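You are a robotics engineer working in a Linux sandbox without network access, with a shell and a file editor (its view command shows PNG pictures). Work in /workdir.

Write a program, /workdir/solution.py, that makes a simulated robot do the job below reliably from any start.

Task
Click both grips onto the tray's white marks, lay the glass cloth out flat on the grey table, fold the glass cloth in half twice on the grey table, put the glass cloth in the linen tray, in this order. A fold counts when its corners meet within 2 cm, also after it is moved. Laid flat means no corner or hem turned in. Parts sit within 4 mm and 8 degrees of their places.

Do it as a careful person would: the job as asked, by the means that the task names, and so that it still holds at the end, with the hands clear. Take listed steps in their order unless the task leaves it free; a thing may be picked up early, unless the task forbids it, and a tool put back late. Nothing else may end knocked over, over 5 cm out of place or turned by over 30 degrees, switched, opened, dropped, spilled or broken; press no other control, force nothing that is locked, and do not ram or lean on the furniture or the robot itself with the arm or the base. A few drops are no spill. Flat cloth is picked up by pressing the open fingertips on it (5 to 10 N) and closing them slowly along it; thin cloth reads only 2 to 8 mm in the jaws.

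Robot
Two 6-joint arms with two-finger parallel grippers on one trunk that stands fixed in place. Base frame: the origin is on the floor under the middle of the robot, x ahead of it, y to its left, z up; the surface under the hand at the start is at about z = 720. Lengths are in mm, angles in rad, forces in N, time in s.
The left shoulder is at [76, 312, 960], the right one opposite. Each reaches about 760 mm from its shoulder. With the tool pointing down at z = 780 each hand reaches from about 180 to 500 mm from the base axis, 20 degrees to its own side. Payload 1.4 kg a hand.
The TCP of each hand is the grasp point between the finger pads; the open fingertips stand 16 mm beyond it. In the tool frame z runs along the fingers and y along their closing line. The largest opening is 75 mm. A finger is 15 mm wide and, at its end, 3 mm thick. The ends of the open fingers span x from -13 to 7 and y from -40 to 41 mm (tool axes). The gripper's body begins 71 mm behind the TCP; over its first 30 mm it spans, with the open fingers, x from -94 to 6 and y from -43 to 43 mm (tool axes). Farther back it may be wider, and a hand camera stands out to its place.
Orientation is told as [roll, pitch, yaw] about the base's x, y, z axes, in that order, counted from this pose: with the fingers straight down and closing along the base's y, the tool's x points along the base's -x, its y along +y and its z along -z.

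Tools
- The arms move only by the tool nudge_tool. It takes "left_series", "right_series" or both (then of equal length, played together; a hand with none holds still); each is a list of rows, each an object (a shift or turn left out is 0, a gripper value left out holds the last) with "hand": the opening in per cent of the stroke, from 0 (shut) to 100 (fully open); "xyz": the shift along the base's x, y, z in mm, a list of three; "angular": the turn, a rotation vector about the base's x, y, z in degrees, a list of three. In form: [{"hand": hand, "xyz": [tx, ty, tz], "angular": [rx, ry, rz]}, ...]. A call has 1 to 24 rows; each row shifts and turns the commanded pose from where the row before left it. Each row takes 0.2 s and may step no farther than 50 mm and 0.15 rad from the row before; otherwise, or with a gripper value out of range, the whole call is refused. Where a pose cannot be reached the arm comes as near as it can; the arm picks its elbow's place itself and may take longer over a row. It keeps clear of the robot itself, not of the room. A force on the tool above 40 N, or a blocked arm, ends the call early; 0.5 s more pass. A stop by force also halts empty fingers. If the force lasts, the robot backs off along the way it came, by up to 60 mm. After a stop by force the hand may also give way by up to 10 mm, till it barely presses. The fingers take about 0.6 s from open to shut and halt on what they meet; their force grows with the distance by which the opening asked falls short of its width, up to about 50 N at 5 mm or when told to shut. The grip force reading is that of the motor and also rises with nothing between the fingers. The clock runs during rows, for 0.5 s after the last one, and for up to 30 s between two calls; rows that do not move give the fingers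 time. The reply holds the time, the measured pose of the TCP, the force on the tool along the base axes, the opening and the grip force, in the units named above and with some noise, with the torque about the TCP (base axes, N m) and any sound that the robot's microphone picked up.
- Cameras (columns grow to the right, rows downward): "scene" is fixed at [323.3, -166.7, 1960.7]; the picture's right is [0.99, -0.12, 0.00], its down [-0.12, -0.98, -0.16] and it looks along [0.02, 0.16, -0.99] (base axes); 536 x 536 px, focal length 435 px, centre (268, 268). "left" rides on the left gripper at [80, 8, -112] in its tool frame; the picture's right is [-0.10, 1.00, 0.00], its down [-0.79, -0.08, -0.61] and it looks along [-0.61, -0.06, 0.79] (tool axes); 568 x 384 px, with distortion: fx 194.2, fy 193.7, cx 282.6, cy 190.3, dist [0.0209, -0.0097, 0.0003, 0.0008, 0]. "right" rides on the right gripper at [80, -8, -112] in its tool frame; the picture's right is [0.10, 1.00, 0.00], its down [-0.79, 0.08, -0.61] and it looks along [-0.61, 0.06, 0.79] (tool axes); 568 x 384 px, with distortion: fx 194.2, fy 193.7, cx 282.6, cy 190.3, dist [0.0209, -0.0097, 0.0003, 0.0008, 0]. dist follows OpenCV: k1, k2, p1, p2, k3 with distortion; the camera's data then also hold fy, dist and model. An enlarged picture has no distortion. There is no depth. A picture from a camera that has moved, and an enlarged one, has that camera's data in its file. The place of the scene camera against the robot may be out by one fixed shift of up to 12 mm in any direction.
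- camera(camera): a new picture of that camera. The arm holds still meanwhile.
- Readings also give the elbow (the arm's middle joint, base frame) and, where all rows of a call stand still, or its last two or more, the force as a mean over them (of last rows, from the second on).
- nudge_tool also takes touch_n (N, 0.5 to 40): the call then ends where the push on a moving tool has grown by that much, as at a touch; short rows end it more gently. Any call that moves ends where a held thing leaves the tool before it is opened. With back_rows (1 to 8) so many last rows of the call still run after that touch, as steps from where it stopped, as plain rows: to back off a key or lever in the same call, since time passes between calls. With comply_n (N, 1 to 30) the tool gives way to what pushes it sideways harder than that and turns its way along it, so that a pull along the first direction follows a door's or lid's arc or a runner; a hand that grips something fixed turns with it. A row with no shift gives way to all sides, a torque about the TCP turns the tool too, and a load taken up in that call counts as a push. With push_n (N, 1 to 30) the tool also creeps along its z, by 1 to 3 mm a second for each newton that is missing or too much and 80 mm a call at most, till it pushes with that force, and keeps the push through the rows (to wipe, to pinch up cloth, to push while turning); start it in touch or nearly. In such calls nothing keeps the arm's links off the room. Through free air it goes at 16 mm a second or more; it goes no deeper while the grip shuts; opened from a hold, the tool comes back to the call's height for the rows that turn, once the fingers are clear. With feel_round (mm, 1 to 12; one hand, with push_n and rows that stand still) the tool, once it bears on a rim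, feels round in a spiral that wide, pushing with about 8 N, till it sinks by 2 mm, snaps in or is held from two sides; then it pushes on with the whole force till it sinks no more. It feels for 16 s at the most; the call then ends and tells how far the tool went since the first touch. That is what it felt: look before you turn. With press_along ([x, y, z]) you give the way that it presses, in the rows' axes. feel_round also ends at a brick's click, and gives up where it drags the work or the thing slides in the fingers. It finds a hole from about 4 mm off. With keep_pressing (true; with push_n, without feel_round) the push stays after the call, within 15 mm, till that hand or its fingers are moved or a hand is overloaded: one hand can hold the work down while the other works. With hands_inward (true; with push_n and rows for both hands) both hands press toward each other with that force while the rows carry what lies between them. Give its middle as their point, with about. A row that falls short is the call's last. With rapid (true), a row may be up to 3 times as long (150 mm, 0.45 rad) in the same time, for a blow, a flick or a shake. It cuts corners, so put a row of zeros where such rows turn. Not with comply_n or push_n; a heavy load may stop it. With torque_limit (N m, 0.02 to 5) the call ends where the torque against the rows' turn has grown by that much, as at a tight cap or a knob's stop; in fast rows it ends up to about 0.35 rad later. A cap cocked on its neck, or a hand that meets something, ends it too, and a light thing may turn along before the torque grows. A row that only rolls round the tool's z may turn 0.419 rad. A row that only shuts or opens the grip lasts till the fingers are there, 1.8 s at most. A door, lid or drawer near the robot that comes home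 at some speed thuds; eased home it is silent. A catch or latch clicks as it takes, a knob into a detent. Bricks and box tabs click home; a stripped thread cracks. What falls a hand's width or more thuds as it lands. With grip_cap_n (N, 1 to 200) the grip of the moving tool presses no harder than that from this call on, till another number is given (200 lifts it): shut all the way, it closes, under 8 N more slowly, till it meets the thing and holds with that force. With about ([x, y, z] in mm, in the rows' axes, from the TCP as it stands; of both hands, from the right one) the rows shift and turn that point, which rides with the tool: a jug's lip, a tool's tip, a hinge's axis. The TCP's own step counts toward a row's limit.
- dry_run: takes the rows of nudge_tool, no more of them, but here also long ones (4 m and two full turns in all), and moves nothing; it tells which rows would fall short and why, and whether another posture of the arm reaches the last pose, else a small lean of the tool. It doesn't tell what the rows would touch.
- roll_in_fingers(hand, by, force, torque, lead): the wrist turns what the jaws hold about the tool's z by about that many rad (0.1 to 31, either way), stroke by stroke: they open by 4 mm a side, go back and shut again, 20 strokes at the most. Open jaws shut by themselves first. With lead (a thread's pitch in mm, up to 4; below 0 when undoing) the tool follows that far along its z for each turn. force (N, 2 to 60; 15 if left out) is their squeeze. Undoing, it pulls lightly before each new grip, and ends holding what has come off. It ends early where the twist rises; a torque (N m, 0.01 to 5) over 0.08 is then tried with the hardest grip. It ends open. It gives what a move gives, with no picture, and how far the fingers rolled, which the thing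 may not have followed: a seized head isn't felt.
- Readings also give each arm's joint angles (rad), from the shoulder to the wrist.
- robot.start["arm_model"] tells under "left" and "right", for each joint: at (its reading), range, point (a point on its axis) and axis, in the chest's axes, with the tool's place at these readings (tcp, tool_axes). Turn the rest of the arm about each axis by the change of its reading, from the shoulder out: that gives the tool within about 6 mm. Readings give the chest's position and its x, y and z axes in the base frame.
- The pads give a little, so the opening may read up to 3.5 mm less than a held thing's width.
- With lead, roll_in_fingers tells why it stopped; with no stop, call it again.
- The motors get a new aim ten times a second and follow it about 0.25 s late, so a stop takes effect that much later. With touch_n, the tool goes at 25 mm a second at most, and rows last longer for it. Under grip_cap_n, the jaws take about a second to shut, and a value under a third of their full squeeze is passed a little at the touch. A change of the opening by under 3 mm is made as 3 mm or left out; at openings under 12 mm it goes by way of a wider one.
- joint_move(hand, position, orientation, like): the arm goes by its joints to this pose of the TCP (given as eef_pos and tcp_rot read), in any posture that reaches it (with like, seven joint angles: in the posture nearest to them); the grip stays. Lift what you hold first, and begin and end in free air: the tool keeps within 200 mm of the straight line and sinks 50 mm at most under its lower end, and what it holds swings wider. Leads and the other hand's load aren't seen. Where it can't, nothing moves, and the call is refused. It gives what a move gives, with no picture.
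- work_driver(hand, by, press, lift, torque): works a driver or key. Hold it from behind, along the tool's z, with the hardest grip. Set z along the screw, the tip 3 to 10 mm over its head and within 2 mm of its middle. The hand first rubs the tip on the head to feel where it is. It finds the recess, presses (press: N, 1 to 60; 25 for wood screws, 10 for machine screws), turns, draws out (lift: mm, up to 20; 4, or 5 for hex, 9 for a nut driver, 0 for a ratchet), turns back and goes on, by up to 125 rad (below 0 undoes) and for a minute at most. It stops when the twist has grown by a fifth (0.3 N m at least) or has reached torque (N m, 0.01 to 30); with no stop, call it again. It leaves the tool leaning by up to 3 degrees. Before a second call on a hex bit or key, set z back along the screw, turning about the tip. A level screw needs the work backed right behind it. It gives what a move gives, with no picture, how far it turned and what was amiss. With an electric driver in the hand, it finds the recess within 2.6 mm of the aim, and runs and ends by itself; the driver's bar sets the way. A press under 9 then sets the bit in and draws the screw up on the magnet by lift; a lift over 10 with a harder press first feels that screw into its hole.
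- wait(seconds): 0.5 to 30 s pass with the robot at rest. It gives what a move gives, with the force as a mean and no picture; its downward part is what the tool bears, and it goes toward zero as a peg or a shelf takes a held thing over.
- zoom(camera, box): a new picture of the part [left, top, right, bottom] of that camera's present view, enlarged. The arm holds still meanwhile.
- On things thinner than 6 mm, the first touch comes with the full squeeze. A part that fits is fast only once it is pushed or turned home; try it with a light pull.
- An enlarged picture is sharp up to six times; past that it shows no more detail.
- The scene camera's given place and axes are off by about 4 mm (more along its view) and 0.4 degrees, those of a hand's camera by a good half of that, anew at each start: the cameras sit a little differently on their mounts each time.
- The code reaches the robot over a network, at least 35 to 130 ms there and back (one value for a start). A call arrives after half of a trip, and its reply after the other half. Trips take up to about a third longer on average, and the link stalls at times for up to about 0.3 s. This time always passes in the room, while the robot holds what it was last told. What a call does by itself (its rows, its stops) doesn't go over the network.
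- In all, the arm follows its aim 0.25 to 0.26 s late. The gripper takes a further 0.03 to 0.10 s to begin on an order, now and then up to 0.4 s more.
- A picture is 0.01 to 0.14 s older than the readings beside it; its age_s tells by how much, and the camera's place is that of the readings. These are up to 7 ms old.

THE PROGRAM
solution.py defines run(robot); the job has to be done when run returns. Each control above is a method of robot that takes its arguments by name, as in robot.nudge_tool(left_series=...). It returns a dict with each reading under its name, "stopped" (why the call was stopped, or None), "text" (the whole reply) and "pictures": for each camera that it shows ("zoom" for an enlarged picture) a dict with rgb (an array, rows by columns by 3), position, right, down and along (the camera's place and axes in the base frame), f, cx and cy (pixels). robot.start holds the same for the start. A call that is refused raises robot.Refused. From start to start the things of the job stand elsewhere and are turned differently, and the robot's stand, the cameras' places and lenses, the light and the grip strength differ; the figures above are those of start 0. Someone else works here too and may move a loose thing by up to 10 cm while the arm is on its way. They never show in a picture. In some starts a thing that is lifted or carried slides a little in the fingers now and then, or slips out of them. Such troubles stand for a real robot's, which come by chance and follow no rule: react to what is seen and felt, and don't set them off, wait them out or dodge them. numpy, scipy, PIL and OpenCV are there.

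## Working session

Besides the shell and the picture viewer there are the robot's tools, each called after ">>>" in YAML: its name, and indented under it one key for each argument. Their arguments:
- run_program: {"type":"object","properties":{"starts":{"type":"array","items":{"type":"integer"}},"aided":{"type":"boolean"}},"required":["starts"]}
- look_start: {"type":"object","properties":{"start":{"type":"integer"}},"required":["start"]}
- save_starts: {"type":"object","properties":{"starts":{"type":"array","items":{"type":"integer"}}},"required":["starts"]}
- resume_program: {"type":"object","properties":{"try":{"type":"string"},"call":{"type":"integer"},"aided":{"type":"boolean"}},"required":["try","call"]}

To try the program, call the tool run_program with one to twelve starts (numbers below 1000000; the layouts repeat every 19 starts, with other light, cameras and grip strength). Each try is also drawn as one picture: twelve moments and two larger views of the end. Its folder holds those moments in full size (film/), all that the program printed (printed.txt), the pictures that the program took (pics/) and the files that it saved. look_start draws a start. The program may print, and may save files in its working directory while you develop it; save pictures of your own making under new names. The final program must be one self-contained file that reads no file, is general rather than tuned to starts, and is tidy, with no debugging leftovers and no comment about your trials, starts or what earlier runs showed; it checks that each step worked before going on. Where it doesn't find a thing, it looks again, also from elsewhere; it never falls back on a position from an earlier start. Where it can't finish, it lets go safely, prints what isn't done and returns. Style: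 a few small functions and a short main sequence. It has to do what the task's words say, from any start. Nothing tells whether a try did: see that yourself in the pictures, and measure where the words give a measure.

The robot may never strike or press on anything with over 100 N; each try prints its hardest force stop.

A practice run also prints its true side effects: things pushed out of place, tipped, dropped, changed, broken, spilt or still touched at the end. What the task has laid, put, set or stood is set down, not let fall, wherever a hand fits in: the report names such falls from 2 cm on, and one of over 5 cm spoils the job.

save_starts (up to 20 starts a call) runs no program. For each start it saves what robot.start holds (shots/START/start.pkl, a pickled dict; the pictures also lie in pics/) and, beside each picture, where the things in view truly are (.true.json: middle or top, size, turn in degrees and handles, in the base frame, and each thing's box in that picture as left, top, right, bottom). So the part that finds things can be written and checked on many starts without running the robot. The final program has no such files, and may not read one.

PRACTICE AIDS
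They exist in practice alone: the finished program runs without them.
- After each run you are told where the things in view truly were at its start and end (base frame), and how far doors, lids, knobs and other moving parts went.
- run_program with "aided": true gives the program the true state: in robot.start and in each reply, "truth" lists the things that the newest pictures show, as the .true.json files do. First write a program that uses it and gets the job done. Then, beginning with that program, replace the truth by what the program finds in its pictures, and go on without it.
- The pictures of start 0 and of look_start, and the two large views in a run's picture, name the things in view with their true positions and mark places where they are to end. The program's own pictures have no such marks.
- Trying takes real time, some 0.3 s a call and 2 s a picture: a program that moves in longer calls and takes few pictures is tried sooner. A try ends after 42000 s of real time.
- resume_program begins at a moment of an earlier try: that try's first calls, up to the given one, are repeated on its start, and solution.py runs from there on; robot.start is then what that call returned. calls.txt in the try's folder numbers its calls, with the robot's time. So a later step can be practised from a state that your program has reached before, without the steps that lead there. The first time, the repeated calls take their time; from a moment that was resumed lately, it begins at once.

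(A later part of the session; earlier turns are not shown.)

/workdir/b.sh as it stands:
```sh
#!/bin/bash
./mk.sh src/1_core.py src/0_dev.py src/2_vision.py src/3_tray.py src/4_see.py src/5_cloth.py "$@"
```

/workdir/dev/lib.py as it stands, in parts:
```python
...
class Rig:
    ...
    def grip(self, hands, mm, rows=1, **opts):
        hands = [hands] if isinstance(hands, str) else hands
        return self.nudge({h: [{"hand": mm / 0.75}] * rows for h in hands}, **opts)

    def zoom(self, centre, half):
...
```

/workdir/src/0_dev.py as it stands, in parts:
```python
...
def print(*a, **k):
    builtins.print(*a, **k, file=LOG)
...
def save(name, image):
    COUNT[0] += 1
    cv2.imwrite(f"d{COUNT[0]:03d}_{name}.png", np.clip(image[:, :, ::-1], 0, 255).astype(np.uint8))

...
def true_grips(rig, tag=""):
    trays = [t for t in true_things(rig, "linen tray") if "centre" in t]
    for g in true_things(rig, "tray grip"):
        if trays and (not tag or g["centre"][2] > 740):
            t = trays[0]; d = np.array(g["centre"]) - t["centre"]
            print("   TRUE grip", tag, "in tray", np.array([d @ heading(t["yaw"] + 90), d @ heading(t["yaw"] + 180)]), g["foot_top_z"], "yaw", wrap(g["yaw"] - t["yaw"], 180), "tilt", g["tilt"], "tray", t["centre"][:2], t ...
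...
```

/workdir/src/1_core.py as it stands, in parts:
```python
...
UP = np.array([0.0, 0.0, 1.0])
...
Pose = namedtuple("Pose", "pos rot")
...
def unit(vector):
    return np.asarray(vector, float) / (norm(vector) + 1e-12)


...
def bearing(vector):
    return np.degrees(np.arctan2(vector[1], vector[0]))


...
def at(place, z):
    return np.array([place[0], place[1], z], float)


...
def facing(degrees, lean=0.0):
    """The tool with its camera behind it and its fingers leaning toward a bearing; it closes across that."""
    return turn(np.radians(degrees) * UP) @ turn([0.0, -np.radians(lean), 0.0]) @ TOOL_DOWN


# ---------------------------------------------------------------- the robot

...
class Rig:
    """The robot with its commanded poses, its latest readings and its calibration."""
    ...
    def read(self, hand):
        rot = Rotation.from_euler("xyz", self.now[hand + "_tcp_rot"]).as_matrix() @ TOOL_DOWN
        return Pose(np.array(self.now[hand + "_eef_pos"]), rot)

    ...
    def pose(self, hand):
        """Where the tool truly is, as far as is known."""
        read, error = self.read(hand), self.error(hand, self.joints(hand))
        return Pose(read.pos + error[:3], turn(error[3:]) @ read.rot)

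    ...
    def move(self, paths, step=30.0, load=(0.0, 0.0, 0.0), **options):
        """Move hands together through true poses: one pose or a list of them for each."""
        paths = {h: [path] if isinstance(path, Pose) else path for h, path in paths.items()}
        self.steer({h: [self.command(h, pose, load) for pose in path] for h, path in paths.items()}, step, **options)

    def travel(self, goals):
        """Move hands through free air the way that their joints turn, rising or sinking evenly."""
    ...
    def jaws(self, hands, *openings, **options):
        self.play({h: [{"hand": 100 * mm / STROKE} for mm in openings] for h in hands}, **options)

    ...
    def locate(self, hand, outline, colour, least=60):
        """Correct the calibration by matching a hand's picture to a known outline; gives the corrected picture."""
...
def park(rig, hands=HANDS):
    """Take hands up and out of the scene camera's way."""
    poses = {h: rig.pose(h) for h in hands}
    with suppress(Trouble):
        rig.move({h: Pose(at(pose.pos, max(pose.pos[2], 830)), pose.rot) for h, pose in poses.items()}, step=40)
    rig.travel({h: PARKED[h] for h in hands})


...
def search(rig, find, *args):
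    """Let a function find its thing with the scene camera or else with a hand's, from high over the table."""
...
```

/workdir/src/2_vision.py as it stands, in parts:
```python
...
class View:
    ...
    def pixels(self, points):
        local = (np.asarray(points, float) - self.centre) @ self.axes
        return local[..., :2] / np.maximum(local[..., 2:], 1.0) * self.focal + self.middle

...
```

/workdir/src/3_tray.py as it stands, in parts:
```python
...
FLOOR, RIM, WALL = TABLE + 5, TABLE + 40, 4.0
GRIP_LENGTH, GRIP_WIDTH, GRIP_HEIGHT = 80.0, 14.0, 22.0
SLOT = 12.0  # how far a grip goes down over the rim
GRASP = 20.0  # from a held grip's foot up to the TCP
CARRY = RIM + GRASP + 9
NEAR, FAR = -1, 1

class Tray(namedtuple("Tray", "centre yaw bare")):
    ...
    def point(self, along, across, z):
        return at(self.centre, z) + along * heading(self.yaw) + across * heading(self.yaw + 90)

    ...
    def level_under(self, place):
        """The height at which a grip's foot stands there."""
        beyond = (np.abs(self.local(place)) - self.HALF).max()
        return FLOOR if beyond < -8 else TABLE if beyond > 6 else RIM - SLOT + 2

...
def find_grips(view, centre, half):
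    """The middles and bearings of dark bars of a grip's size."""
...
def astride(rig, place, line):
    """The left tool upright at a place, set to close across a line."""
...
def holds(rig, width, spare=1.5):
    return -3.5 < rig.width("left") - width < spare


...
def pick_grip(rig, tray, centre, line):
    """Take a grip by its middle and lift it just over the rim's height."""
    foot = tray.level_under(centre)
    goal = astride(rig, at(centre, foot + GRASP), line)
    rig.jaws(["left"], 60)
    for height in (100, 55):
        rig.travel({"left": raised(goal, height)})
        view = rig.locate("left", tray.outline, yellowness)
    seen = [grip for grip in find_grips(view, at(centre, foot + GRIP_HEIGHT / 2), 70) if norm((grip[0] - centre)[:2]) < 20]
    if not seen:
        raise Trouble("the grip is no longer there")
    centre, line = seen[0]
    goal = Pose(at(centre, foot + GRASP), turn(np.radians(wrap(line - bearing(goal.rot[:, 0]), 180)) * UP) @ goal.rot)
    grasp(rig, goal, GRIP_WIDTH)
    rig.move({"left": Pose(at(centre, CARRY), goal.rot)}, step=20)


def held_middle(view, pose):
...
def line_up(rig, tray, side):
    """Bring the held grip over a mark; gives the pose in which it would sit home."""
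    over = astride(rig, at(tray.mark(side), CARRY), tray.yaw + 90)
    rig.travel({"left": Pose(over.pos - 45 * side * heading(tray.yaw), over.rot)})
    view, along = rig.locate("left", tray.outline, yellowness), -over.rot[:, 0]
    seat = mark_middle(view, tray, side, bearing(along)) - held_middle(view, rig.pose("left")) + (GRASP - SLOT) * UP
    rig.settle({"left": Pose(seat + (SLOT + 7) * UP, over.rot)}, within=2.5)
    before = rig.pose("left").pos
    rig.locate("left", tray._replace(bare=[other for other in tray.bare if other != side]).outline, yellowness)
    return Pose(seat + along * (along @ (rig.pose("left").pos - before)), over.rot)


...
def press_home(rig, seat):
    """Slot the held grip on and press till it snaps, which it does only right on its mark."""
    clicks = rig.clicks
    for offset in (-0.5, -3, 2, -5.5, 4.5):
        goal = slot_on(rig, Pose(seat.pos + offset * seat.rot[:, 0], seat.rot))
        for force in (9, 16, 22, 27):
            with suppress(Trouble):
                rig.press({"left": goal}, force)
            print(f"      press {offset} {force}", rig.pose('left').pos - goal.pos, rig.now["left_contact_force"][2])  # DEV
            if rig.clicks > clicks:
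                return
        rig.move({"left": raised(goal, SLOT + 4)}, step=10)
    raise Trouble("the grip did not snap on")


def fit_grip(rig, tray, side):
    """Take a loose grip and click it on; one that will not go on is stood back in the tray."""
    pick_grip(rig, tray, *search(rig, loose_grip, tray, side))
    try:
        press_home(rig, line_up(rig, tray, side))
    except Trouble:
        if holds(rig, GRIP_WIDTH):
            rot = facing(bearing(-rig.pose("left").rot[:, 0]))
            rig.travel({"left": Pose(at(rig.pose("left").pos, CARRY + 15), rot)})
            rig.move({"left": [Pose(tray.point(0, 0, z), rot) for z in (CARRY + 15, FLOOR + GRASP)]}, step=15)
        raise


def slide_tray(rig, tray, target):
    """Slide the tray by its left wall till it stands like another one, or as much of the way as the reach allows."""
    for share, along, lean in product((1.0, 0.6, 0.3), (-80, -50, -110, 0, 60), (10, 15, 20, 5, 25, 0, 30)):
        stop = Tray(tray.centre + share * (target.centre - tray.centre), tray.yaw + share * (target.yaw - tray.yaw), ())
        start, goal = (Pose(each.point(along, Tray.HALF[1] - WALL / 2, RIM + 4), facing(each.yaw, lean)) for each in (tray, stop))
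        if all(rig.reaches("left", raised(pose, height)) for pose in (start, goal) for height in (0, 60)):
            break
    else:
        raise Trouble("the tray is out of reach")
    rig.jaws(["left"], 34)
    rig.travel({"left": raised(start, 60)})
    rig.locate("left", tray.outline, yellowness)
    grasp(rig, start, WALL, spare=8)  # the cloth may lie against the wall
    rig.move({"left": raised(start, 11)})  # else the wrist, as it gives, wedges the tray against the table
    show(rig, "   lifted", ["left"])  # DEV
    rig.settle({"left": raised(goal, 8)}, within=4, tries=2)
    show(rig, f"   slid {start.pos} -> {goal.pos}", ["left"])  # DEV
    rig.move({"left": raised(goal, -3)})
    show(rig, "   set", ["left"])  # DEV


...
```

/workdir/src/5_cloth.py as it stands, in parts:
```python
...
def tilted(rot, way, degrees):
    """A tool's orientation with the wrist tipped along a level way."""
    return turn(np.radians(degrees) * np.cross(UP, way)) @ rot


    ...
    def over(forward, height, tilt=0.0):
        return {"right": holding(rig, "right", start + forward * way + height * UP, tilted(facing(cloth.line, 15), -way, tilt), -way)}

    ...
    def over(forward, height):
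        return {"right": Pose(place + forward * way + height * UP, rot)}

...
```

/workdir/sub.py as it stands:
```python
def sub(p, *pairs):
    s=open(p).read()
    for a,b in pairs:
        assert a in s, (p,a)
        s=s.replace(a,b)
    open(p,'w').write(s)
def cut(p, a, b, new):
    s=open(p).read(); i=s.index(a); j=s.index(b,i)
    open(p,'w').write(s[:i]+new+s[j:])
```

View /workdir/m.png

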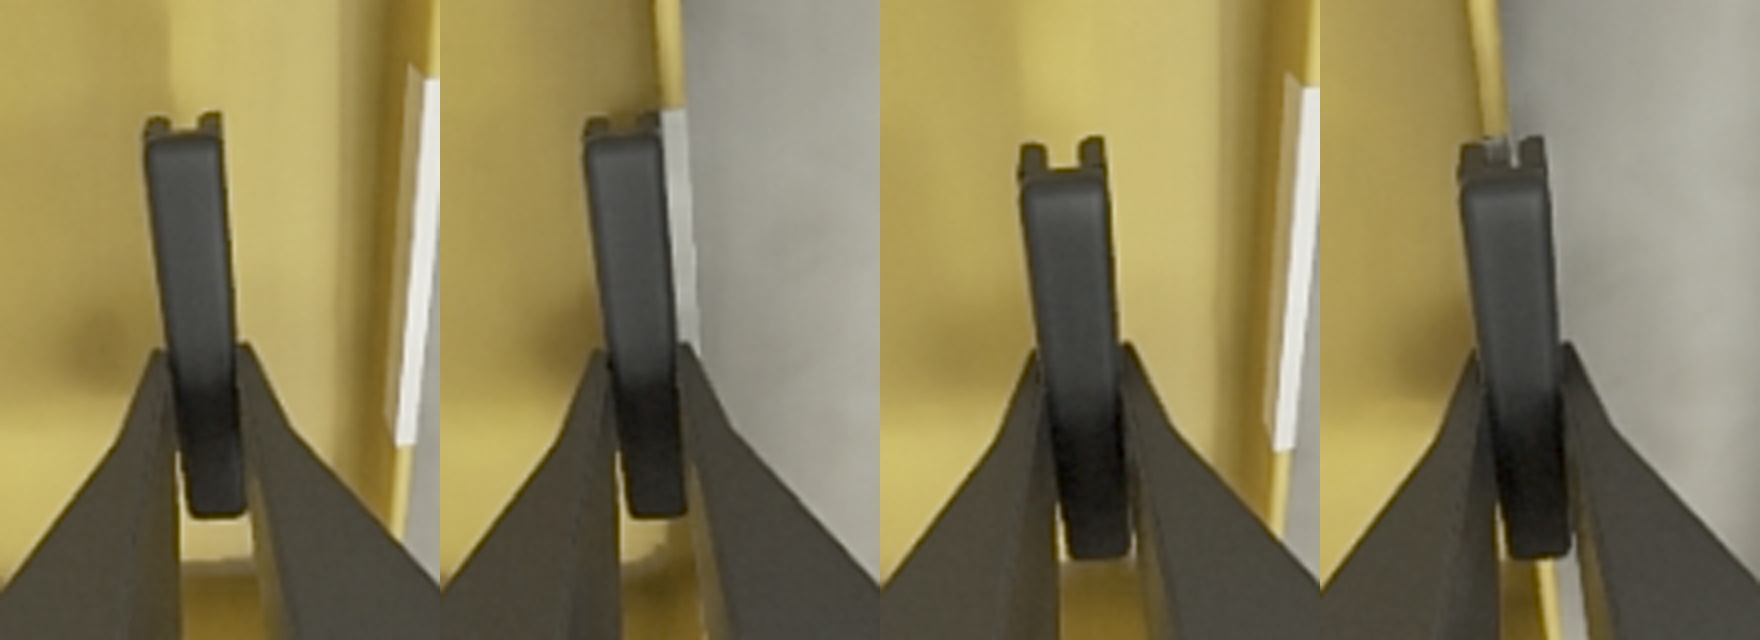

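```bash
cd /workdir
grep -h "TRUE grip over" runs/*/log.txt | grep -v "\[748.0, 770.0\]" | sed 's/.*tilt \([0-9]*\).*/\1/' | sort -n | uniq -c; grep -l "TRUE grip over.*tilt [3-9]" runs/*/log.txt; echo; grep -h "^      held" runs/1[5-9]*/log.txt runs/2*/log.txt | awk '{print int($2+100.5)-100}' | sort -n | uniq -c; echo; grep -c "left the tool" runs/*/log.txt | grep -v ":0" | tail -50 | tr '\n' ' '
```

```text
    262 0
    200 1
     23 2
      5 3
      6 4
runs/017_start13/log.txt
runs/156_start52/log.txt
runs/165_start86/log.txt
runs/165_start92/log.txt
runs/165_start93/log.txt
runs/185_start103/log.txt
runs/223_start555/log.txt

      2 -5
      1 -4
      4 -3
     20 -2
     54 -1
    100 0
     86 1
     41 2
     14 3
      3 4
      1 5

runs/095_start1/log.txt:2 runs/095_start10/log.txt:2 runs/095_start5/log.txt:1 runs/096_start2/log.txt:2 runs/100_start0/log.txt:1 runs/100_start1/log.txt:1 runs/100_start3/log.txt:1 runs/100_start6/log.txt:1 runs/103_start0/log.txt:1 runs/108_start0/log.txt:1 runs/110_start41/log.txt:4 runs/110_start47/log.txt:1 runs/112_start43/log.txt:1 runs/124_start43/log.txt:1 runs/136_start41/log.txt:2 runs/138_start41/log.txt:2 runs/140_start41/log.txt:1 runs/143_start43/log.txt:1 runs/144_start43/log.txt:1 runs/145_start41/log.txt:3 runs/148_start49/log.txt:2 runs/148_start51/log.txt:2 runs/148_start52/log.txt:4 runs/157_start60/log.txt:2 runs/157_start65/log.txt:1 runs/163_start73/log.txt:1 runs/164_start63/log.txt:1 runs/164_start79/log.txt:1 runs/165_start85/log.txt:1 runs/171_start102/log.txt:1 runs/171_start97/log.txt:1 runs/177_start107/log.txt:1 runs/177_start111/log.txt:1 runs/177_start113/log.txt:1 runs/177_start89/log.txt:1 runs/178_start503/log.txt:1 runs/178_start506/log.txt:1 runs/178_start510/log.txt:2 runs/185_start112/log.txt:1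 runs/185_start115/log.txt:1 runs/187_start130/log.txt:1 runs/187_start134/log.txt:1 runs/187_start136/log.txt:1 runs/188_start127/log.txt:1 runs/188_start137/log.txt:1 runs/188_start143/log.txt:2 runs/195_start143/log.txt:1 runs/197_start163/log.txt:1 runs/198_start172/log.txt:1 runs/204_start188/log.txt:1 
```

```bash
cd /workdir && sed -n 1,140p src/3_tray.py | grep -n "DEV"
```

```text
68:    print("   tray", tray(change).centre, round(tray(change).yaw, 2), [(t["centre"], t["yaw"] + 90) for t in true_things(None, "linen tray") if "centre" in t])  # DEV
84:                print("      grip", blob.mean(0), round(width, 1), round(length, 1), round(bearing(axes[:, 1]), 1), least, round(len(blob) / 4 / width / length, 2))  # DEV
```

```bash
cd /workdir && grep "TRUE grip over.*tilt [3-9]" runs/*/log.txt | cut -c1-170; cut -c1-210 runs/223_start555/log.txt | sed -n 100,160p
```

```text
runs/017_start13/log.txt:   TRUE grip over in tray [162.3   1.3] [756.0, 783.0] yaw 0.0 tilt 4 tray [394.0, 359.0] -4.0
runs/017_start13/log.txt:   TRUE grip over in tray [161.4  -0.7] [758.0, 785.0] yaw 0.0 tilt 4 tray [394.0, 359.0] -4.0
runs/017_start13/log.txt:   TRUE grip over in tray [162.4   0.3] [754.0, 782.0] yaw 0.0 tilt 4 tray [394.0, 359.0] -4.0
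runs/017_start13/log.txt:   TRUE grip over in tray [162.4  -0.7] [756.0, 783.0] yaw 0.0 tilt 4 tray [394.0, 359.0] -4.0
runs/017_start13/log.txt:   TRUE grip over in tray [163.4   0.4] [754.0, 781.0] yaw 0.0 tilt 4 tray [394.0, 359.0] -4.0
runs/156_start52/log.txt:   TRUE grip over in tray [162.8  -1.5] [760.0, 787.0] yaw 0.0 tilt 4 tray [404.0, 229.0] 9.0
runs/165_start86/log.txt:   TRUE grip over in tray [162.1  -0.3] [757.0, 783.0] yaw 0.0 tilt 3 tray [406.0, 353.0] -2.0
runs/165_start92/log.txt:   TRUE grip over in tray [163.1   1.5] [762.0, 787.0] yaw 0.0 tilt 3 tray [406.0, 368.0] -3.0
runs/165_start93/log.txt:   TRUE grip over in tray [163.2  -5.2] [757.0, 782.0] yaw 0.0 tilt 3 tray [390.0, 392.0] 5.0
runs/185_start103/log.txt:   TRUE grip over in tray [162.    4.9] [761.0, 788.0] yaw 0.0 tilt 3 tray [405.0, 258.0] 5.0
runs/223_start555/log.txt:   TRUE grip over in tray [-163.     0.8] [757.0, 781.0] yaw -1.0 tilt 3 tray [405.0, 265.0] 1.0
        call 75.7 aim [454.6 237.7 790.9] read [451.9 239.3 788. ] F [ 5.1  0.3 -2.1] w 13.8 j [0.267, 0.686, 0.0, 1.696, 0.73, 1.587, -1.279]
        call 77.1 aim [522.2 261.6 794. ] read [521.3 261.3 794.9] F [-7.4  0.7 -0.2] w 13.3 j [0.183, 0.883, 0.0, 1.304, 0.908, 1.59, -1.363]
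   locate#9 left chg [-0.7 -0.5 -1. ] [-0.1  0.   0.2] err [ 3.3  2.6 -5.4] [-0.5  2.7 -0.5] sd [0.6 1.6 1.3] [0.4 0.2 0.3] fit 234 / 524 chi 0.6
      mark -2.1 0.45 1.05
      held 2.2 2.6 width 13.2 0.0
        call 78.4 aim [565.  266.9 793.4] read [564.  266.4 795. ] F [-9.1  1.1 -0.1] w 13.3 j [0.159, 1.077, 0.0, 0.935, 1.082, 1.59, -1.388]
   locate#10 left chg [-1.4 -0.5 -0.6] [0.  0.2 0.1] err [ 2.8  2.4 -6.8] [-0.6  2.7 -0.3] sd [0.5 2.2 2.1] [0.5 0.3 0.4] fit 244 / 364 chi 0.6
        call 79.3 aim [566.4 266.4 791. ] read [565.9 264.9 793.2] F [ 5.1  0.  -0.2] w 13.3 j [0.161, 1.082, 0.0, 0.93, 1.077, 1.59, -1.393]
        call 80.1 aim [566.8 267.6 789.4] read [565.9 266.5 791.8] F [-2.7 -0.1 -0.7] w 13.3 j [0.159, 1.087, 0.0, 0.929, 1.077, 1.59, -1.395]
   TRUE grip over in tray [-163.    -0.2] [748.0, 770.0] yaw -1.0 tilt 0 tray [404.0, 264.0] 1.0
   TRUE grip over in tray [161.    1.2] [768.0, 790.0] yaw -1.0 tilt 1 tray [404.0, 264.0] 1.0
        call 81.3 aim [562.6 266.5 769.5] read [564.8 266.4 782.6] F [-7.2  0.8  4.3] w 13.3 j [0.157, 1.1, 0.0, 0.941, 1.056, 1.585, -1.395]
      in 0 2 [-1.7  0.1  7.2]
        call 82.9 aim [547.3 262.9 738.4] read [564.6 265.2 780.8] F [-5.3 -0.1 10.9] w 13.3 j [0.159, 1.112, 0.0, 0.925, 1.068, 1.581, -1.395]
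      in 0 9 [-1.9 -1.   5.5]
        call 83.7 aim [547.  263.  733.5] read [564.7 265.2 780.5] F [-4.7  0.1 12.2] w 13.3 j [0.159, 1.112, 0.0, 0.925, 1.066, 1.581, -1.395]
      press -0.5 9 [-1.8 -1.   5.2] 12.2
        call 85.3 aim [531.4 259.4 702.4] read [564.9 264.9 778.1] F [-5.9 -0.7 22. ] w 13.3 j [0.157, 1.138, 0.0, 0.881, 1.1, 1.578, -1.395]
      press -0.5 16 [-1.6 -1.4  3. ] 22.0
        call 86.9 aim [518.  256.3 675.7] read [563.9 264.7 774.9] F [-1.7  0.5 28.4] w 13.3 j [0.157, 1.173, 0.0, 0.827, 1.143, 1.573, -1.396]
      press -0.5 22 [-2.6 -1.6 -0. ] 28.4
        call 88.4 aim [506.9 253.8 653.5] read [562.6 264.3 768.7] F [ 3.2  0.1 32.5] w 13.3 j [0.157, 1.204, 0.0, 0.789, 1.169, 1.569, -1.4]
      press -0.5 27 [-4. -2. -6.] 32.5
        call 91.9 aim [566.8 267.6 789.4] read [567.4 264.6 775.4] F [-14.    1.3  -3.1] w 13.3 j [0.155, 1.122, 0.0, 0.923, 1.049, 1.569, -1.396]
   note: 91.9 ['heard: snap']
        call 92.7 aim [566.8 265.  789.4] read [568.6 262.8 777.2] F [ 1.4  0.1 -4.2] w 13.3 j [0.157, 1.121, 0.0, 0.918, 1.051, 1.569, -1.395]
        call 93.7 aim [565.  265.8 802.2] read [572.5 263.1 791.7] F [-13.5   2.7  -3.2] w 13.3 j [0.164, 1.098, 0.0, 0.911, 1.061, 1.595, -1.389]
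        call 94.5 aim [559.4 266.3 802.2] read [570.9 265.8 792.1] F [13.9 -3.  -6.1] w 13.3 j [0.159, 1.094, 0.0, 0.916, 1.065, 1.595, -1.389]
        call 95.3 aim [555.4 264.4 801.8] read [567.2 262.7 791.7] F [-10.5   2.9  -4.1] w 13.4 j [0.166, 1.096, 0.0, 0.913, 1.082, 1.59, -1.391]
        call 96.1 aim [554.6 265.3 801.5] read [566.5 263.3 792.2] F [-0.4 -0.2 -5.1] w 13.4 j [0.164, 1.096, 0.0, 0.911, 1.087, 1.592, -1.391]
   TRUE grip over in tray [-163.     0.8] [757.0, 781.0] yaw -1.0 tilt 3 tray [405.0, 265.0] 1.0
   TRUE grip over in tray [162.   -0.8] [770.0, 794.0] yaw 0.0 tilt 2 tray [405.0, 265.0] 1.0
        call 97.3 aim [550.4 264.2 781.6] read [560.2 261.8 776.6] F [-14.8   3.5  -2.8] w 13.4 j [0.166, 1.11, 0.0, 0.944, 1.061, 1.58, -1.389]
      in 0 2 [-6.4 -1.9  1.5]
        call 99.1 aim [534.8 260.7 745.6] read [555.8 260.2 766.1] F [-10.2   2.6   4.9] w 13.4 j [0.164, 1.131, 0.0, 0.942, 1.065, 1.562, -1.391]
      press -3 9 [-10.9  -3.6  -8.7] 4.9
        call 100.3 aim [555.8 260.2 768.1] read [557.3 262.6 768.4] F [ 6.6 -1.2 -2.7] w 13.4 j [0.159, 1.122, 0.0, 0.949, 1.056, 1.562, -1.393]
        call 101.2 aim [555.8 260.2 768.1] read [555.2 262.  769.7] F [-2.1  0.3 -0.7] w 40.4 j [0.162, 1.124, 0.0, 0.942, 1.073, 1.564, -1.391]
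        call 102.5 aim [542.6 263.7 847. ] read [541.  264.2 846.5] F [ 3.  0. -1.] w 40.4 j [0.164, 1.037, 0.0, 0.805, 1.346, 1.573, -1.389]
        call 106.3 aim [163.4 530.9 963.2] read [163.8 533.1 964.9] F [2.6 2.3 0.3] w 40.4 j [-1.049, 0.035, 0.0, 1.847, 1.215, 1.595, -0.529]
   tray [397.7 260.6] 0.79 [([394.0, 262.0, 740.0], 1.0)]
   TRUE grip  in tray [-163.     0.8] [748.0, 770.0] yaw -1.0 tilt 0 tray [394.0, 262.0] 1.0
   TRUE grip  in tray [163.   -0.8] [748.0, 770.0] yaw 0.0 tilt 0 tray [394.0, 262.0] 1.0
```

```bash
cd /workdir && grep -n "def tilted" -A6 src/*.py; grep -n "def holding" -A8 src/*.py; grep -n "def sight_tray" -A16 src/*.py; grep -n "def take_packet" -A40 src/*.py | cut -d- -f2- | cut -c1-190; grep -n "def set_down" -A22 src/*.py | cut -c1-190
```

```text
src/5_cloth.py:32:def tilted(rot, way, degrees):
src/5_cloth.py-33-    """A tool's orientation with the wrist tipped along a level way."""
src/5_cloth.py-34-    return turn(np.radians(degrees) * np.cross(UP, way)) @ rot
src/5_cloth.py-35-
src/5_cloth.py-36-
src/5_cloth.py-37-def holding(rig, hand, place, rot, way=heading(180)):
src/5_cloth.py-38-    """The pose at a place, tilted along a way or leant as little as the reach needs."""
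src/5_cloth.py:37:def holding(rig, hand, place, rot, way=heading(180)):
src/5_cloth.py-38-    """The pose at a place, tilted along a way or leant as little as the reach needs."""
src/5_cloth.py-39-    for tilt, lean in sorted(product(range(-42, 46, 7), range(-25, 46, 5)), key=lambda change: 2 * change[0] ** 2 + change[1] ** 2):
src/5_cloth.py-40-        pose = Pose(place, tilted(rot, way, tilt) @ turn([0.0, -np.radians(lean), 0.0]))
src/5_cloth.py-41-        if rig.reaches(hand, pose):
src/5_cloth.py-42-            if tilt or lean: print("      holding", hand, place, tilt, lean)  # DEV
src/5_cloth.py-43-            return pose
src/5_cloth.py-44-    raise Trouble("a place for the cloth is out of reach")
src/5_cloth.py-45-
src/5_cloth.py:12:def sight_tray(rig, tray):
src/5_cloth.py-13-    """Learn both arms' errors from the tray, in postures like those for the cloth."""
src/5_cloth.py-14-    for hand in HANDS:
src/5_cloth.py-15-        for across, z, degrees, lean in ((-190, 880, 40, 25), (-170, 830, 15, 30)):
src/5_cloth.py-16-            place = tray.point(-110, across, z)
src/5_cloth.py-17-            rig.travel({hand: holding(rig, hand, np.r_[max(place[0], 335), place[1:]], facing(degrees, lean))})
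src/5_cloth.py-18-            rig.sight_fingers(hand)
src/5_cloth.py-19-            rig.locate(hand, tray.outline, yellowness)
src/5_cloth.py-20-        park(rig, [hand])
src/5_cloth.py-21-
src/5_cloth.py-22-
src/5_cloth.py-23-def leaning(rig, hand, place, degrees, leans=(20, 27, 34, 41, 47, 10, 0, -10, -20, -28)):
src/5_cloth.py-24-    """The tool at a place with the first lean that reaches it."""
src/5_cloth.py-25-    for lean in leans:
src/5_cloth.py-26-        pose = Pose(place, facing(degrees, lean))
src/5_cloth.py-27-        if rig.reaches(hand, pose) and rig.reaches(hand, pose, 12 * UP) and rig.reaches(hand, raised(pose, 90)):
src/5_cloth.py-28-            return pose
src/5_cloth.py:502:def take_packet(rig, tray, place):
503-    """Bring one finger up under the end that juts out at a place on the table's edge, and shut the other on all four layers."""
504-    def jaw(out, height, opening=STROKE):
505-        return {"left": Pose(place + out * heading(90) + height * UP - TIP * rot[:, 2] - (opening / 2 + 1.5) * rot[:, 1], rot)}
506-
507-    for lean in (10, 15, 20, 25, 30, 5, 0):
508-        rot = tilted(facing(15, lean), heading(105), 50)
509-        if all(rig.reaches("left", jaw(*stage)["left"]) for stage in ((50, 90), (50, -38), (10, -38))):
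510-            break
511-    else:
512-        raise Trouble("the table's edge is out of reach")
513-    print("   lean", lean)  # DEV
514-    rig.jaws(["left"], STROKE)
515-    rig.travel(jaw(50, 90))
516-    with suppress(Trouble):
517-        rig.locate("left", tray.outline, yellowness)
518-    rig.move(jaw(50, -5))
519-    rig.settle(jaw(45, -36), within=2, tries=2)
520-    rig.settle(jaw(10, -36), within=1.5)
521-    peek(rig, ["left"], "under")  # DEV
522-    rig.move(through(jaw(7, -22), jaw(8, -12), jaw(9, 3)), step=8)
523-    peek(rig, ["left"], "up")  # DEV
524-    with suppress(Trouble):
525-        rig.move(through(*(jaw(8, 3, opening) for opening in (55, 35, 14))), openings=(55, 35, 14))
526-    rig.jaws(["left"], 0)
527-    peek(rig, ["left"], f"shut {rig.width('left')}")  # DEV
528-    if not 2.8 < rig.width("left") < 6.5:
529-        rig.jaws(["left"], 35)
530-        rig.move(through(jaw(45, 3, 35), jaw(50, 50, 35)), step=12)
531-        raise Trouble("the fingers do not hold all four layers")
532-
533-
534-def lay_in_tray(rig, tray):
535-    """Let the packet hang from its level loose end, and draw it down into the tray away from the robot."""
536-    start, hem = rig.pose("left").pos, heading(0) @ rig.pose("left").rot
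537-    lean, last = np.degrees(np.arctan2(hem[2], -hem[0])), 83
538-
539-    def carried(place, degrees, tilt=-20):  # with the wrist tipped back, the corners cannot fold under
540-        ahead = heading(degrees + 90)
541-        return holding(rig, "left", place, tilted(facing(degrees, lean), ahead, tilt), ahead)
542-
src/5_cloth.py:118:def set_down(rig):
src/5_cloth.py-119-    """Draw what the hands still hold of the cloth down onto the table, and let go of it."""
src/5_cloth.py-120-    poses = {h: rig.pose(h) for h in HANDS if 1 < rig.width(h) < 8 and rig.pose(h).pos[2] > TOUCH + 45}
src/5_cloth.py-121-    if poses:
src/5_cloth.py-122-        with suppress(Trouble):
src/5_cloth.py-123-            rig.move({h: holding(rig, h, at((LANE, pose.pos[1]), TOUCH + 20), facing(bearing(pose.rot[:, 1]) - 90, 10))
src/5_cloth.py-124-                      for h, pose in poses.items()}, step=20)
src/5_cloth.py-125-    let_go(rig, HANDS)
src/5_cloth.py-126-
src/5_cloth.py-127-
src/5_cloth.py-128-# ---------------------------------------------------------------- spreading
src/5_cloth.py-129-
src/5_cloth.py-130-def outward_of(corner):
src/5_cloth.py-131-    return side_of(corner.hand) * heading(corner.inward + 90)
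src/5_cloth.py-132-
src/5_cloth.py-133-
src/5_cloth.py-134-def corner_pose(rig, hand, corner, inset=INSET):
src/5_cloth.py-135-    return leaning(rig, hand, at(corner.place - inset[0] * outward_of(corner) + inset[1] * heading(corner.inward), TOUCH), corner.inward)
src/5_cloth.py-136-
src/5_cloth.py-137-
src/5_cloth.py-138-def close_look(rig, hand, corner, within):
src/5_cloth.py-139-    """Find a corner again in the hand's picture."""
src/5_cloth.py-140-    view, bearings = rig.glance(hand), corner.inward + np.arange(-15, 16, 3)
```

```bash
cd /workdir && python3 - <<'EOF'
from sub import sub,cut
sub('src/3_tray.py',
("CARRY = RIM + GRASP + 9\n","CARRY = RIM + GRASP + 16  # a grip clears the rim even where it has slid in the fingers\n"),
("""    \"\"\"Take a grip by its middle and lift it just over the rim's height.\"\"\"""","""    \"\"\"Take a grip by its middle and lift it over the rim's height; gives the pose in which it was taken.\"\"\""""),
("""    rig.move({"left": Pose(at(centre, CARRY), goal.rot)}, step=20)
""","""    rig.move({"left": Pose(at(centre, CARRY), goal.rot)}, step=20)
    return goal
"""),
("Pose(seat + (SLOT + 7) * UP, over.rot)}, within=2.5)","Pose(at(seat, CARRY - 2), over.rot)}, within=2.5)"),
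("for force in (9, 16, 22, 27):","for force in (9, 16, 22, 27, 2):"),
)
cut('src/3_tray.py','def fit_grip(rig','def slide_tray','''def fit_grip(rig, tray, side):
    """Take a loose grip and click it on; one that will not go on is stood back where it was."""
    taken = pick_grip(rig, tray, *search(rig, loose_grip, tray, side))
    try:
        press_home(rig, line_up(rig, tray, side))
    except Trouble:
        if holds(rig, GRIP_WIDTH):
            rig.travel({"left": Pose(at(rig.pose("left").pos, CARRY + 10), facing(bearing(-rig.pose("left").rot[:, 0])))})
            rig.travel({"left": Pose(at(taken.pos, CARRY + 10), taken.rot)})
            rig.move({"left": taken}, step=15)
        raise


''')
s=open('src/5_cloth.py').read()
i=s.index('def tilted'); j=s.index('def holding')
t=s[i:j]; open('src/5_cloth.py','w').write(s[:i]+s[j:])
sub('src/1_core.py',("# ---------------------------------------------------------------- the robot",t+"# ---------------------------------------------------------------- the robot"))
EOF
cat > dev/v8.py <<'EOF'

def topple(rig, tray, side, sign, place, degrees=None):
    taken = pick_grip(rig, tray, *search(rig, loose_grip, tray, side))
    rot = taken.rot if degrees is None else facing(degrees)
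    way = unit(rot[:, 1] * np.sign(rot[0, 1] + 0.01 * rot[1, 1])) * sign
    rig.travel({"left": Pose(at(place, CARRY + 20), rot)})
    rot = tilted(rot, way, 42)
    rig.move({"left": [Pose(at(place, CARRY + 20), rot), Pose(at(place, tray.level_under(at(place, 0)) + 25), rot)]}, step=15)
    rig.jaws(["left"], 34)
    rig.move({"left": Pose(at(place, FLOOR + 30) - 60 * rot[:, 2], rot)}, step=15)
    park(rig, ["left"])

def run(robot):
    np.set_printoptions(precision=1, suppress=True, linewidth=200)
    rig = Rig(robot)
    park(rig)
    tray = search(rig, find_tray, [NEAR, FAR])
    topple(rig, tray, NEAR, 1, tray.point(-75, 10, 0))
    topple(rig, tray, FAR, -1, tray.point(45, -10, 0))
    tray = search(rig, find_tray, [NEAR, FAR])
    true_grips(rig)
    rig.jaws(["left"], 60)
    for side in (NEAR, FAR):
        centre, line = search(rig, loose_grip, tray, side)
        goal = astride(rig, at(centre, FLOOR + GRASP), line)
        for off, h in ((0, 100), (0, 55), (70, 45), (-70, 45), (0, 55), (0, 10)):
            with suppress(Trouble):
                rig.travel({"left": Pose(goal.pos + off * goal.rot[:, 1] + h * UP, goal.rot)})
                view = rig.locate("left", tray.outline, yellowness)
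                print("view", side, off, h, goal.rot[:, 1], find_grips(view, at(centre, FLOOR + 11), 70))
                x, y = view.pixels(centre).astype(int).tolist()
                x, y = int(np.clip(x, 85, 483)), int(np.clip(y, 60, 320))
                save("z", robot.zoom(camera="left", box=[x - 85, y - 60, x + 85, y + 55])["pictures"]["zoom"]["rgb"])
        park(rig, ["left"])
EOF
./b.sh dev/v8.py
```

```text
built
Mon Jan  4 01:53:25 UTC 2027
```

>>> run_program:
  starts: [198,190]
  aided: true

```text
start 198: the program crashed; ended at 21 s after 18 calls; force stops 0; side effects: linen grip0 is still touched; picture: runs/224_start198/film.png
truly, at the start (base frame, mm): linen tray middle [446.0, 254.0, 740.0], turned -87.0 degrees; tray grip middle [395.0, 271.0, 736.0], turned -87.0 degrees; tray grip middle [497.0, 237.0, 736.0], turned -87.0 degrees; glass cloth middle [489.0, -268.0, 738.0], its own corners [[434.0, -154.0, 721.0], [576.0, -178.0, 721.0], [482.0, -300.0, 743.0], [325.0, -360.0, 722.0]], 30% lying open; grey table top [597.0, -61.0, 720.0], turned -90.0 degrees; linen tray top [446.0, 254.0, 725.0], turned 3.0 degrees
truly, at the end (base frame, mm): linen tray middle [446.0, 254.0, 740.0], turned -87.0 degrees; tray grip middle [368.0, 261.0, 806.0], turned -88.0 degrees; tray grip middle [497.0, 237.0, 736.0], turned -87.0 degrees; glass cloth middle [489.0, -268.0, 738.0], its own corners [[434.0, -154.0, 721.0], [576.0, -178.0, 721.0], [482.0, -300.0, 743.0], [325.0, -360.0, 722.0]], 30% lying open; grey table top [597.0, -61.0, 720.0], turned -90.0 degrees; linen tray top [446.0, 254.0, 725.0], turned 3.0 degrees
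Traceback (most recent call last):
  File "solution.py", line 1589, in run
    topple(rig, tray, NEAR, 1, tray.point(-75, 10, 0))
    ~~~~~~^^^^^^^^^^^^^^^^^^^^^^^^^^^^^^^^^^^^^^^^^^^^
  File "solution.py", line 1579, in topple
    rig.move({"left": [Pose(at(place, CARRY + 20), rot), Pose(at(place, tray.level_under(at(place, 0)) + 25), rot)]}, step=15)
    ~~~~~~~~^^^^^^^^^^^^^^^^^^^^^^^^^^^^^^^^^^^^^^^^^^^^^^^^^^^^^^^^^^^^^^^^^^^^^^^^^^^^^^^^^^^^^^^^^^^^^^^^^^^^^^^^^^^^^^^^^^
  File "solution.py", line 240, in move
    self.steer({h: [self.command(h, pose, load) for pose in path] for h, path in paths.items()}, step, **options)
    ~~~~~~~~~~^^^^^^^^^^^^^^^^^^^^^^^^^^^^^^^^^^^^^^^^^^^^^^^^^^^^^^^^^^^^^^^^^^^^^^^^^^^^^^^^^^^^^^^^^^^^^^^^^^^
  File "solution.py", line 235, in steer
    self.play(rows, **options)
    ~~~~~~~~~^^^^^^^^^^^^^^^^^
  File "solution.py", line 223, in play
    raise Trouble(self.now["stopped"] or "a place is out of reach")
<run_path>.Trouble: a place is out of reach

start 190: the program crashed; ended at 23 s after 20 calls; force stops 0; side effects: none; picture: runs/224_start190/film.png
truly, at the start (base frame, mm): linen tray middle [442.0, 261.0, 740.0], turned -90.0 degrees; tray grip middle [393.0, 281.0, 736.0], turned -90.0 degrees; tray grip middle [492.0, 241.0, 736.0], turned -90.0 degrees; glass cloth middle [489.0, -268.0, 738.0], its own corners [[434.0, -154.0, 721.0], [576.0, -178.0, 721.0], [482.0, -300.0, 743.0], [325.0, -360.0, 722.0]], 30% lying open; grey table top [597.0, -61.0, 720.0], turned -90.0 degrees; linen tray top [442.0, 261.0, 725.0], turned 0.0 degrees
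truly, at the end (base frame, mm): linen tray middle [442.0, 261.0, 740.0], turned -90.0 degrees; tray grip middle [369.0, 269.0, 732.0], turned -90.0 degrees; tray grip middle [492.0, 241.0, 736.0], turned -90.0 degrees; glass cloth middle [489.0, -268.0, 738.0], its own corners [[434.0, -154.0, 721.0], [576.0, -178.0, 721.0], [482.0, -300.0, 743.0], [325.0, -360.0, 722.0]], 30% lying open; grey table top [597.0, -61.0, 720.0], turned -90.0 degrees; linen tray top [442.0, 261.0, 725.0], turned 0.0 degrees
Traceback (most recent call last):
  File "solution.py", line 1589, in run
    topple(rig, tray, NEAR, 1, tray.point(-75, 10, 0))
    ~~~~~~^^^^^^^^^^^^^^^^^^^^^^^^^^^^^^^^^^^^^^^^^^^^
  File "solution.py", line 1581, in topple
    rig.move({"left": Pose(at(place, FLOOR + 30) - 60 * rot[:, 2], rot)}, step=15)
    ~~~~~~~~^^^^^^^^^^^^^^^^^^^^^^^^^^^^^^^^^^^^^^^^^^^^^^^^^^^^^^^^^^^^^^^^^^^^^^
  File "solution.py", line 240, in move
    self.steer({h: [self.command(h, pose, load) for pose in path] for h, path in paths.items()}, step, **options)
    ~~~~~~~~~~^^^^^^^^^^^^^^^^^^^^^^^^^^^^^^^^^^^^^^^^^^^^^^^^^^^^^^^^^^^^^^^^^^^^^^^^^^^^^^^^^^^^^^^^^^^^^^^^^^^
  File "solution.py", line 235, in steer
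    self.play(rows, **options)
    ~~~~~~~~~^^^^^^^^^^^^^^^^^
  File "solution.py", line 223, in play
    raise Trouble(self.now["stopped"] or "a place is out of reach")
<run_path>.Trouble: a place is out of reach
```

```bash
cd /workdir && ls && cat b.sh && cat strip.py && wc -l src/* && cp final_v4.py solution.py
```

```text
__pycache__
b.sh
cl.sh
dev
final_v1.py
final_v2.py
final_v3.py
final_v4.py
gl.sh
kin_test.py
l.sh
lg.sh
m.png
m1.png
m2.sh
mk.sh
mm.sh
mont.py
nog.sh
pics
pk.py
pp.py
r1.sh
r3.sh
rc.py
rep.sh
runs
s.sh
sec.sh
sh.sh
shots
sl.sh
solution.py
src
src_old10
src_old11
src_old12
src_old13
src_old14
src_old15
src_old16
src_old17
src_old18
src_old19
src_old20
src_old4
src_old5
src_old6
src_old7
src_old8
src_old9
st.py
start0
strip.py
sub.py
v.sh
v1.png
v2.pkl
v2.png
v2.txt
v2b.pkl
v2b.png
wl.sh
x2.sh
x3.sh
x4.py
x5.py
#!/bin/bash
./mk.sh src/1_core.py src/0_dev.py src/2_vision.py src/3_tray.py src/4_see.py src/5_cloth.py "$@"
#!/usr/bin/env python3
# builds the final solution.py from src/, without the DEV lines
import re, py_compile
text = "".join(open(f"/workdir/src/{n}.py").read() for n in ("1_core", "2_vision", "3_tray", "4_see", "5_cloth", "6_main"))
text = "".join(l for l in text.splitlines(True) if not l.rstrip().endswith("# DEV"))
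text = re.sub(r"\n{4,}", "\n\n\n", text)
text = re.sub(r"\n+(?=# -----)", "\n\n\n", text)
open("/workdir/solution.py", "w").write(text)
py_compile.compile("/workdir/solution.py", doraise=True)
print("stripped", len(text.splitlines()))
   80 src/0_dev.py
  385 src/1_core.py
  148 src/2_vision.py
  284 src/3_tray.py
  111 src/4_see.py
  563 src/5_cloth.py
   87 src/6_main.py
 1658 total
```

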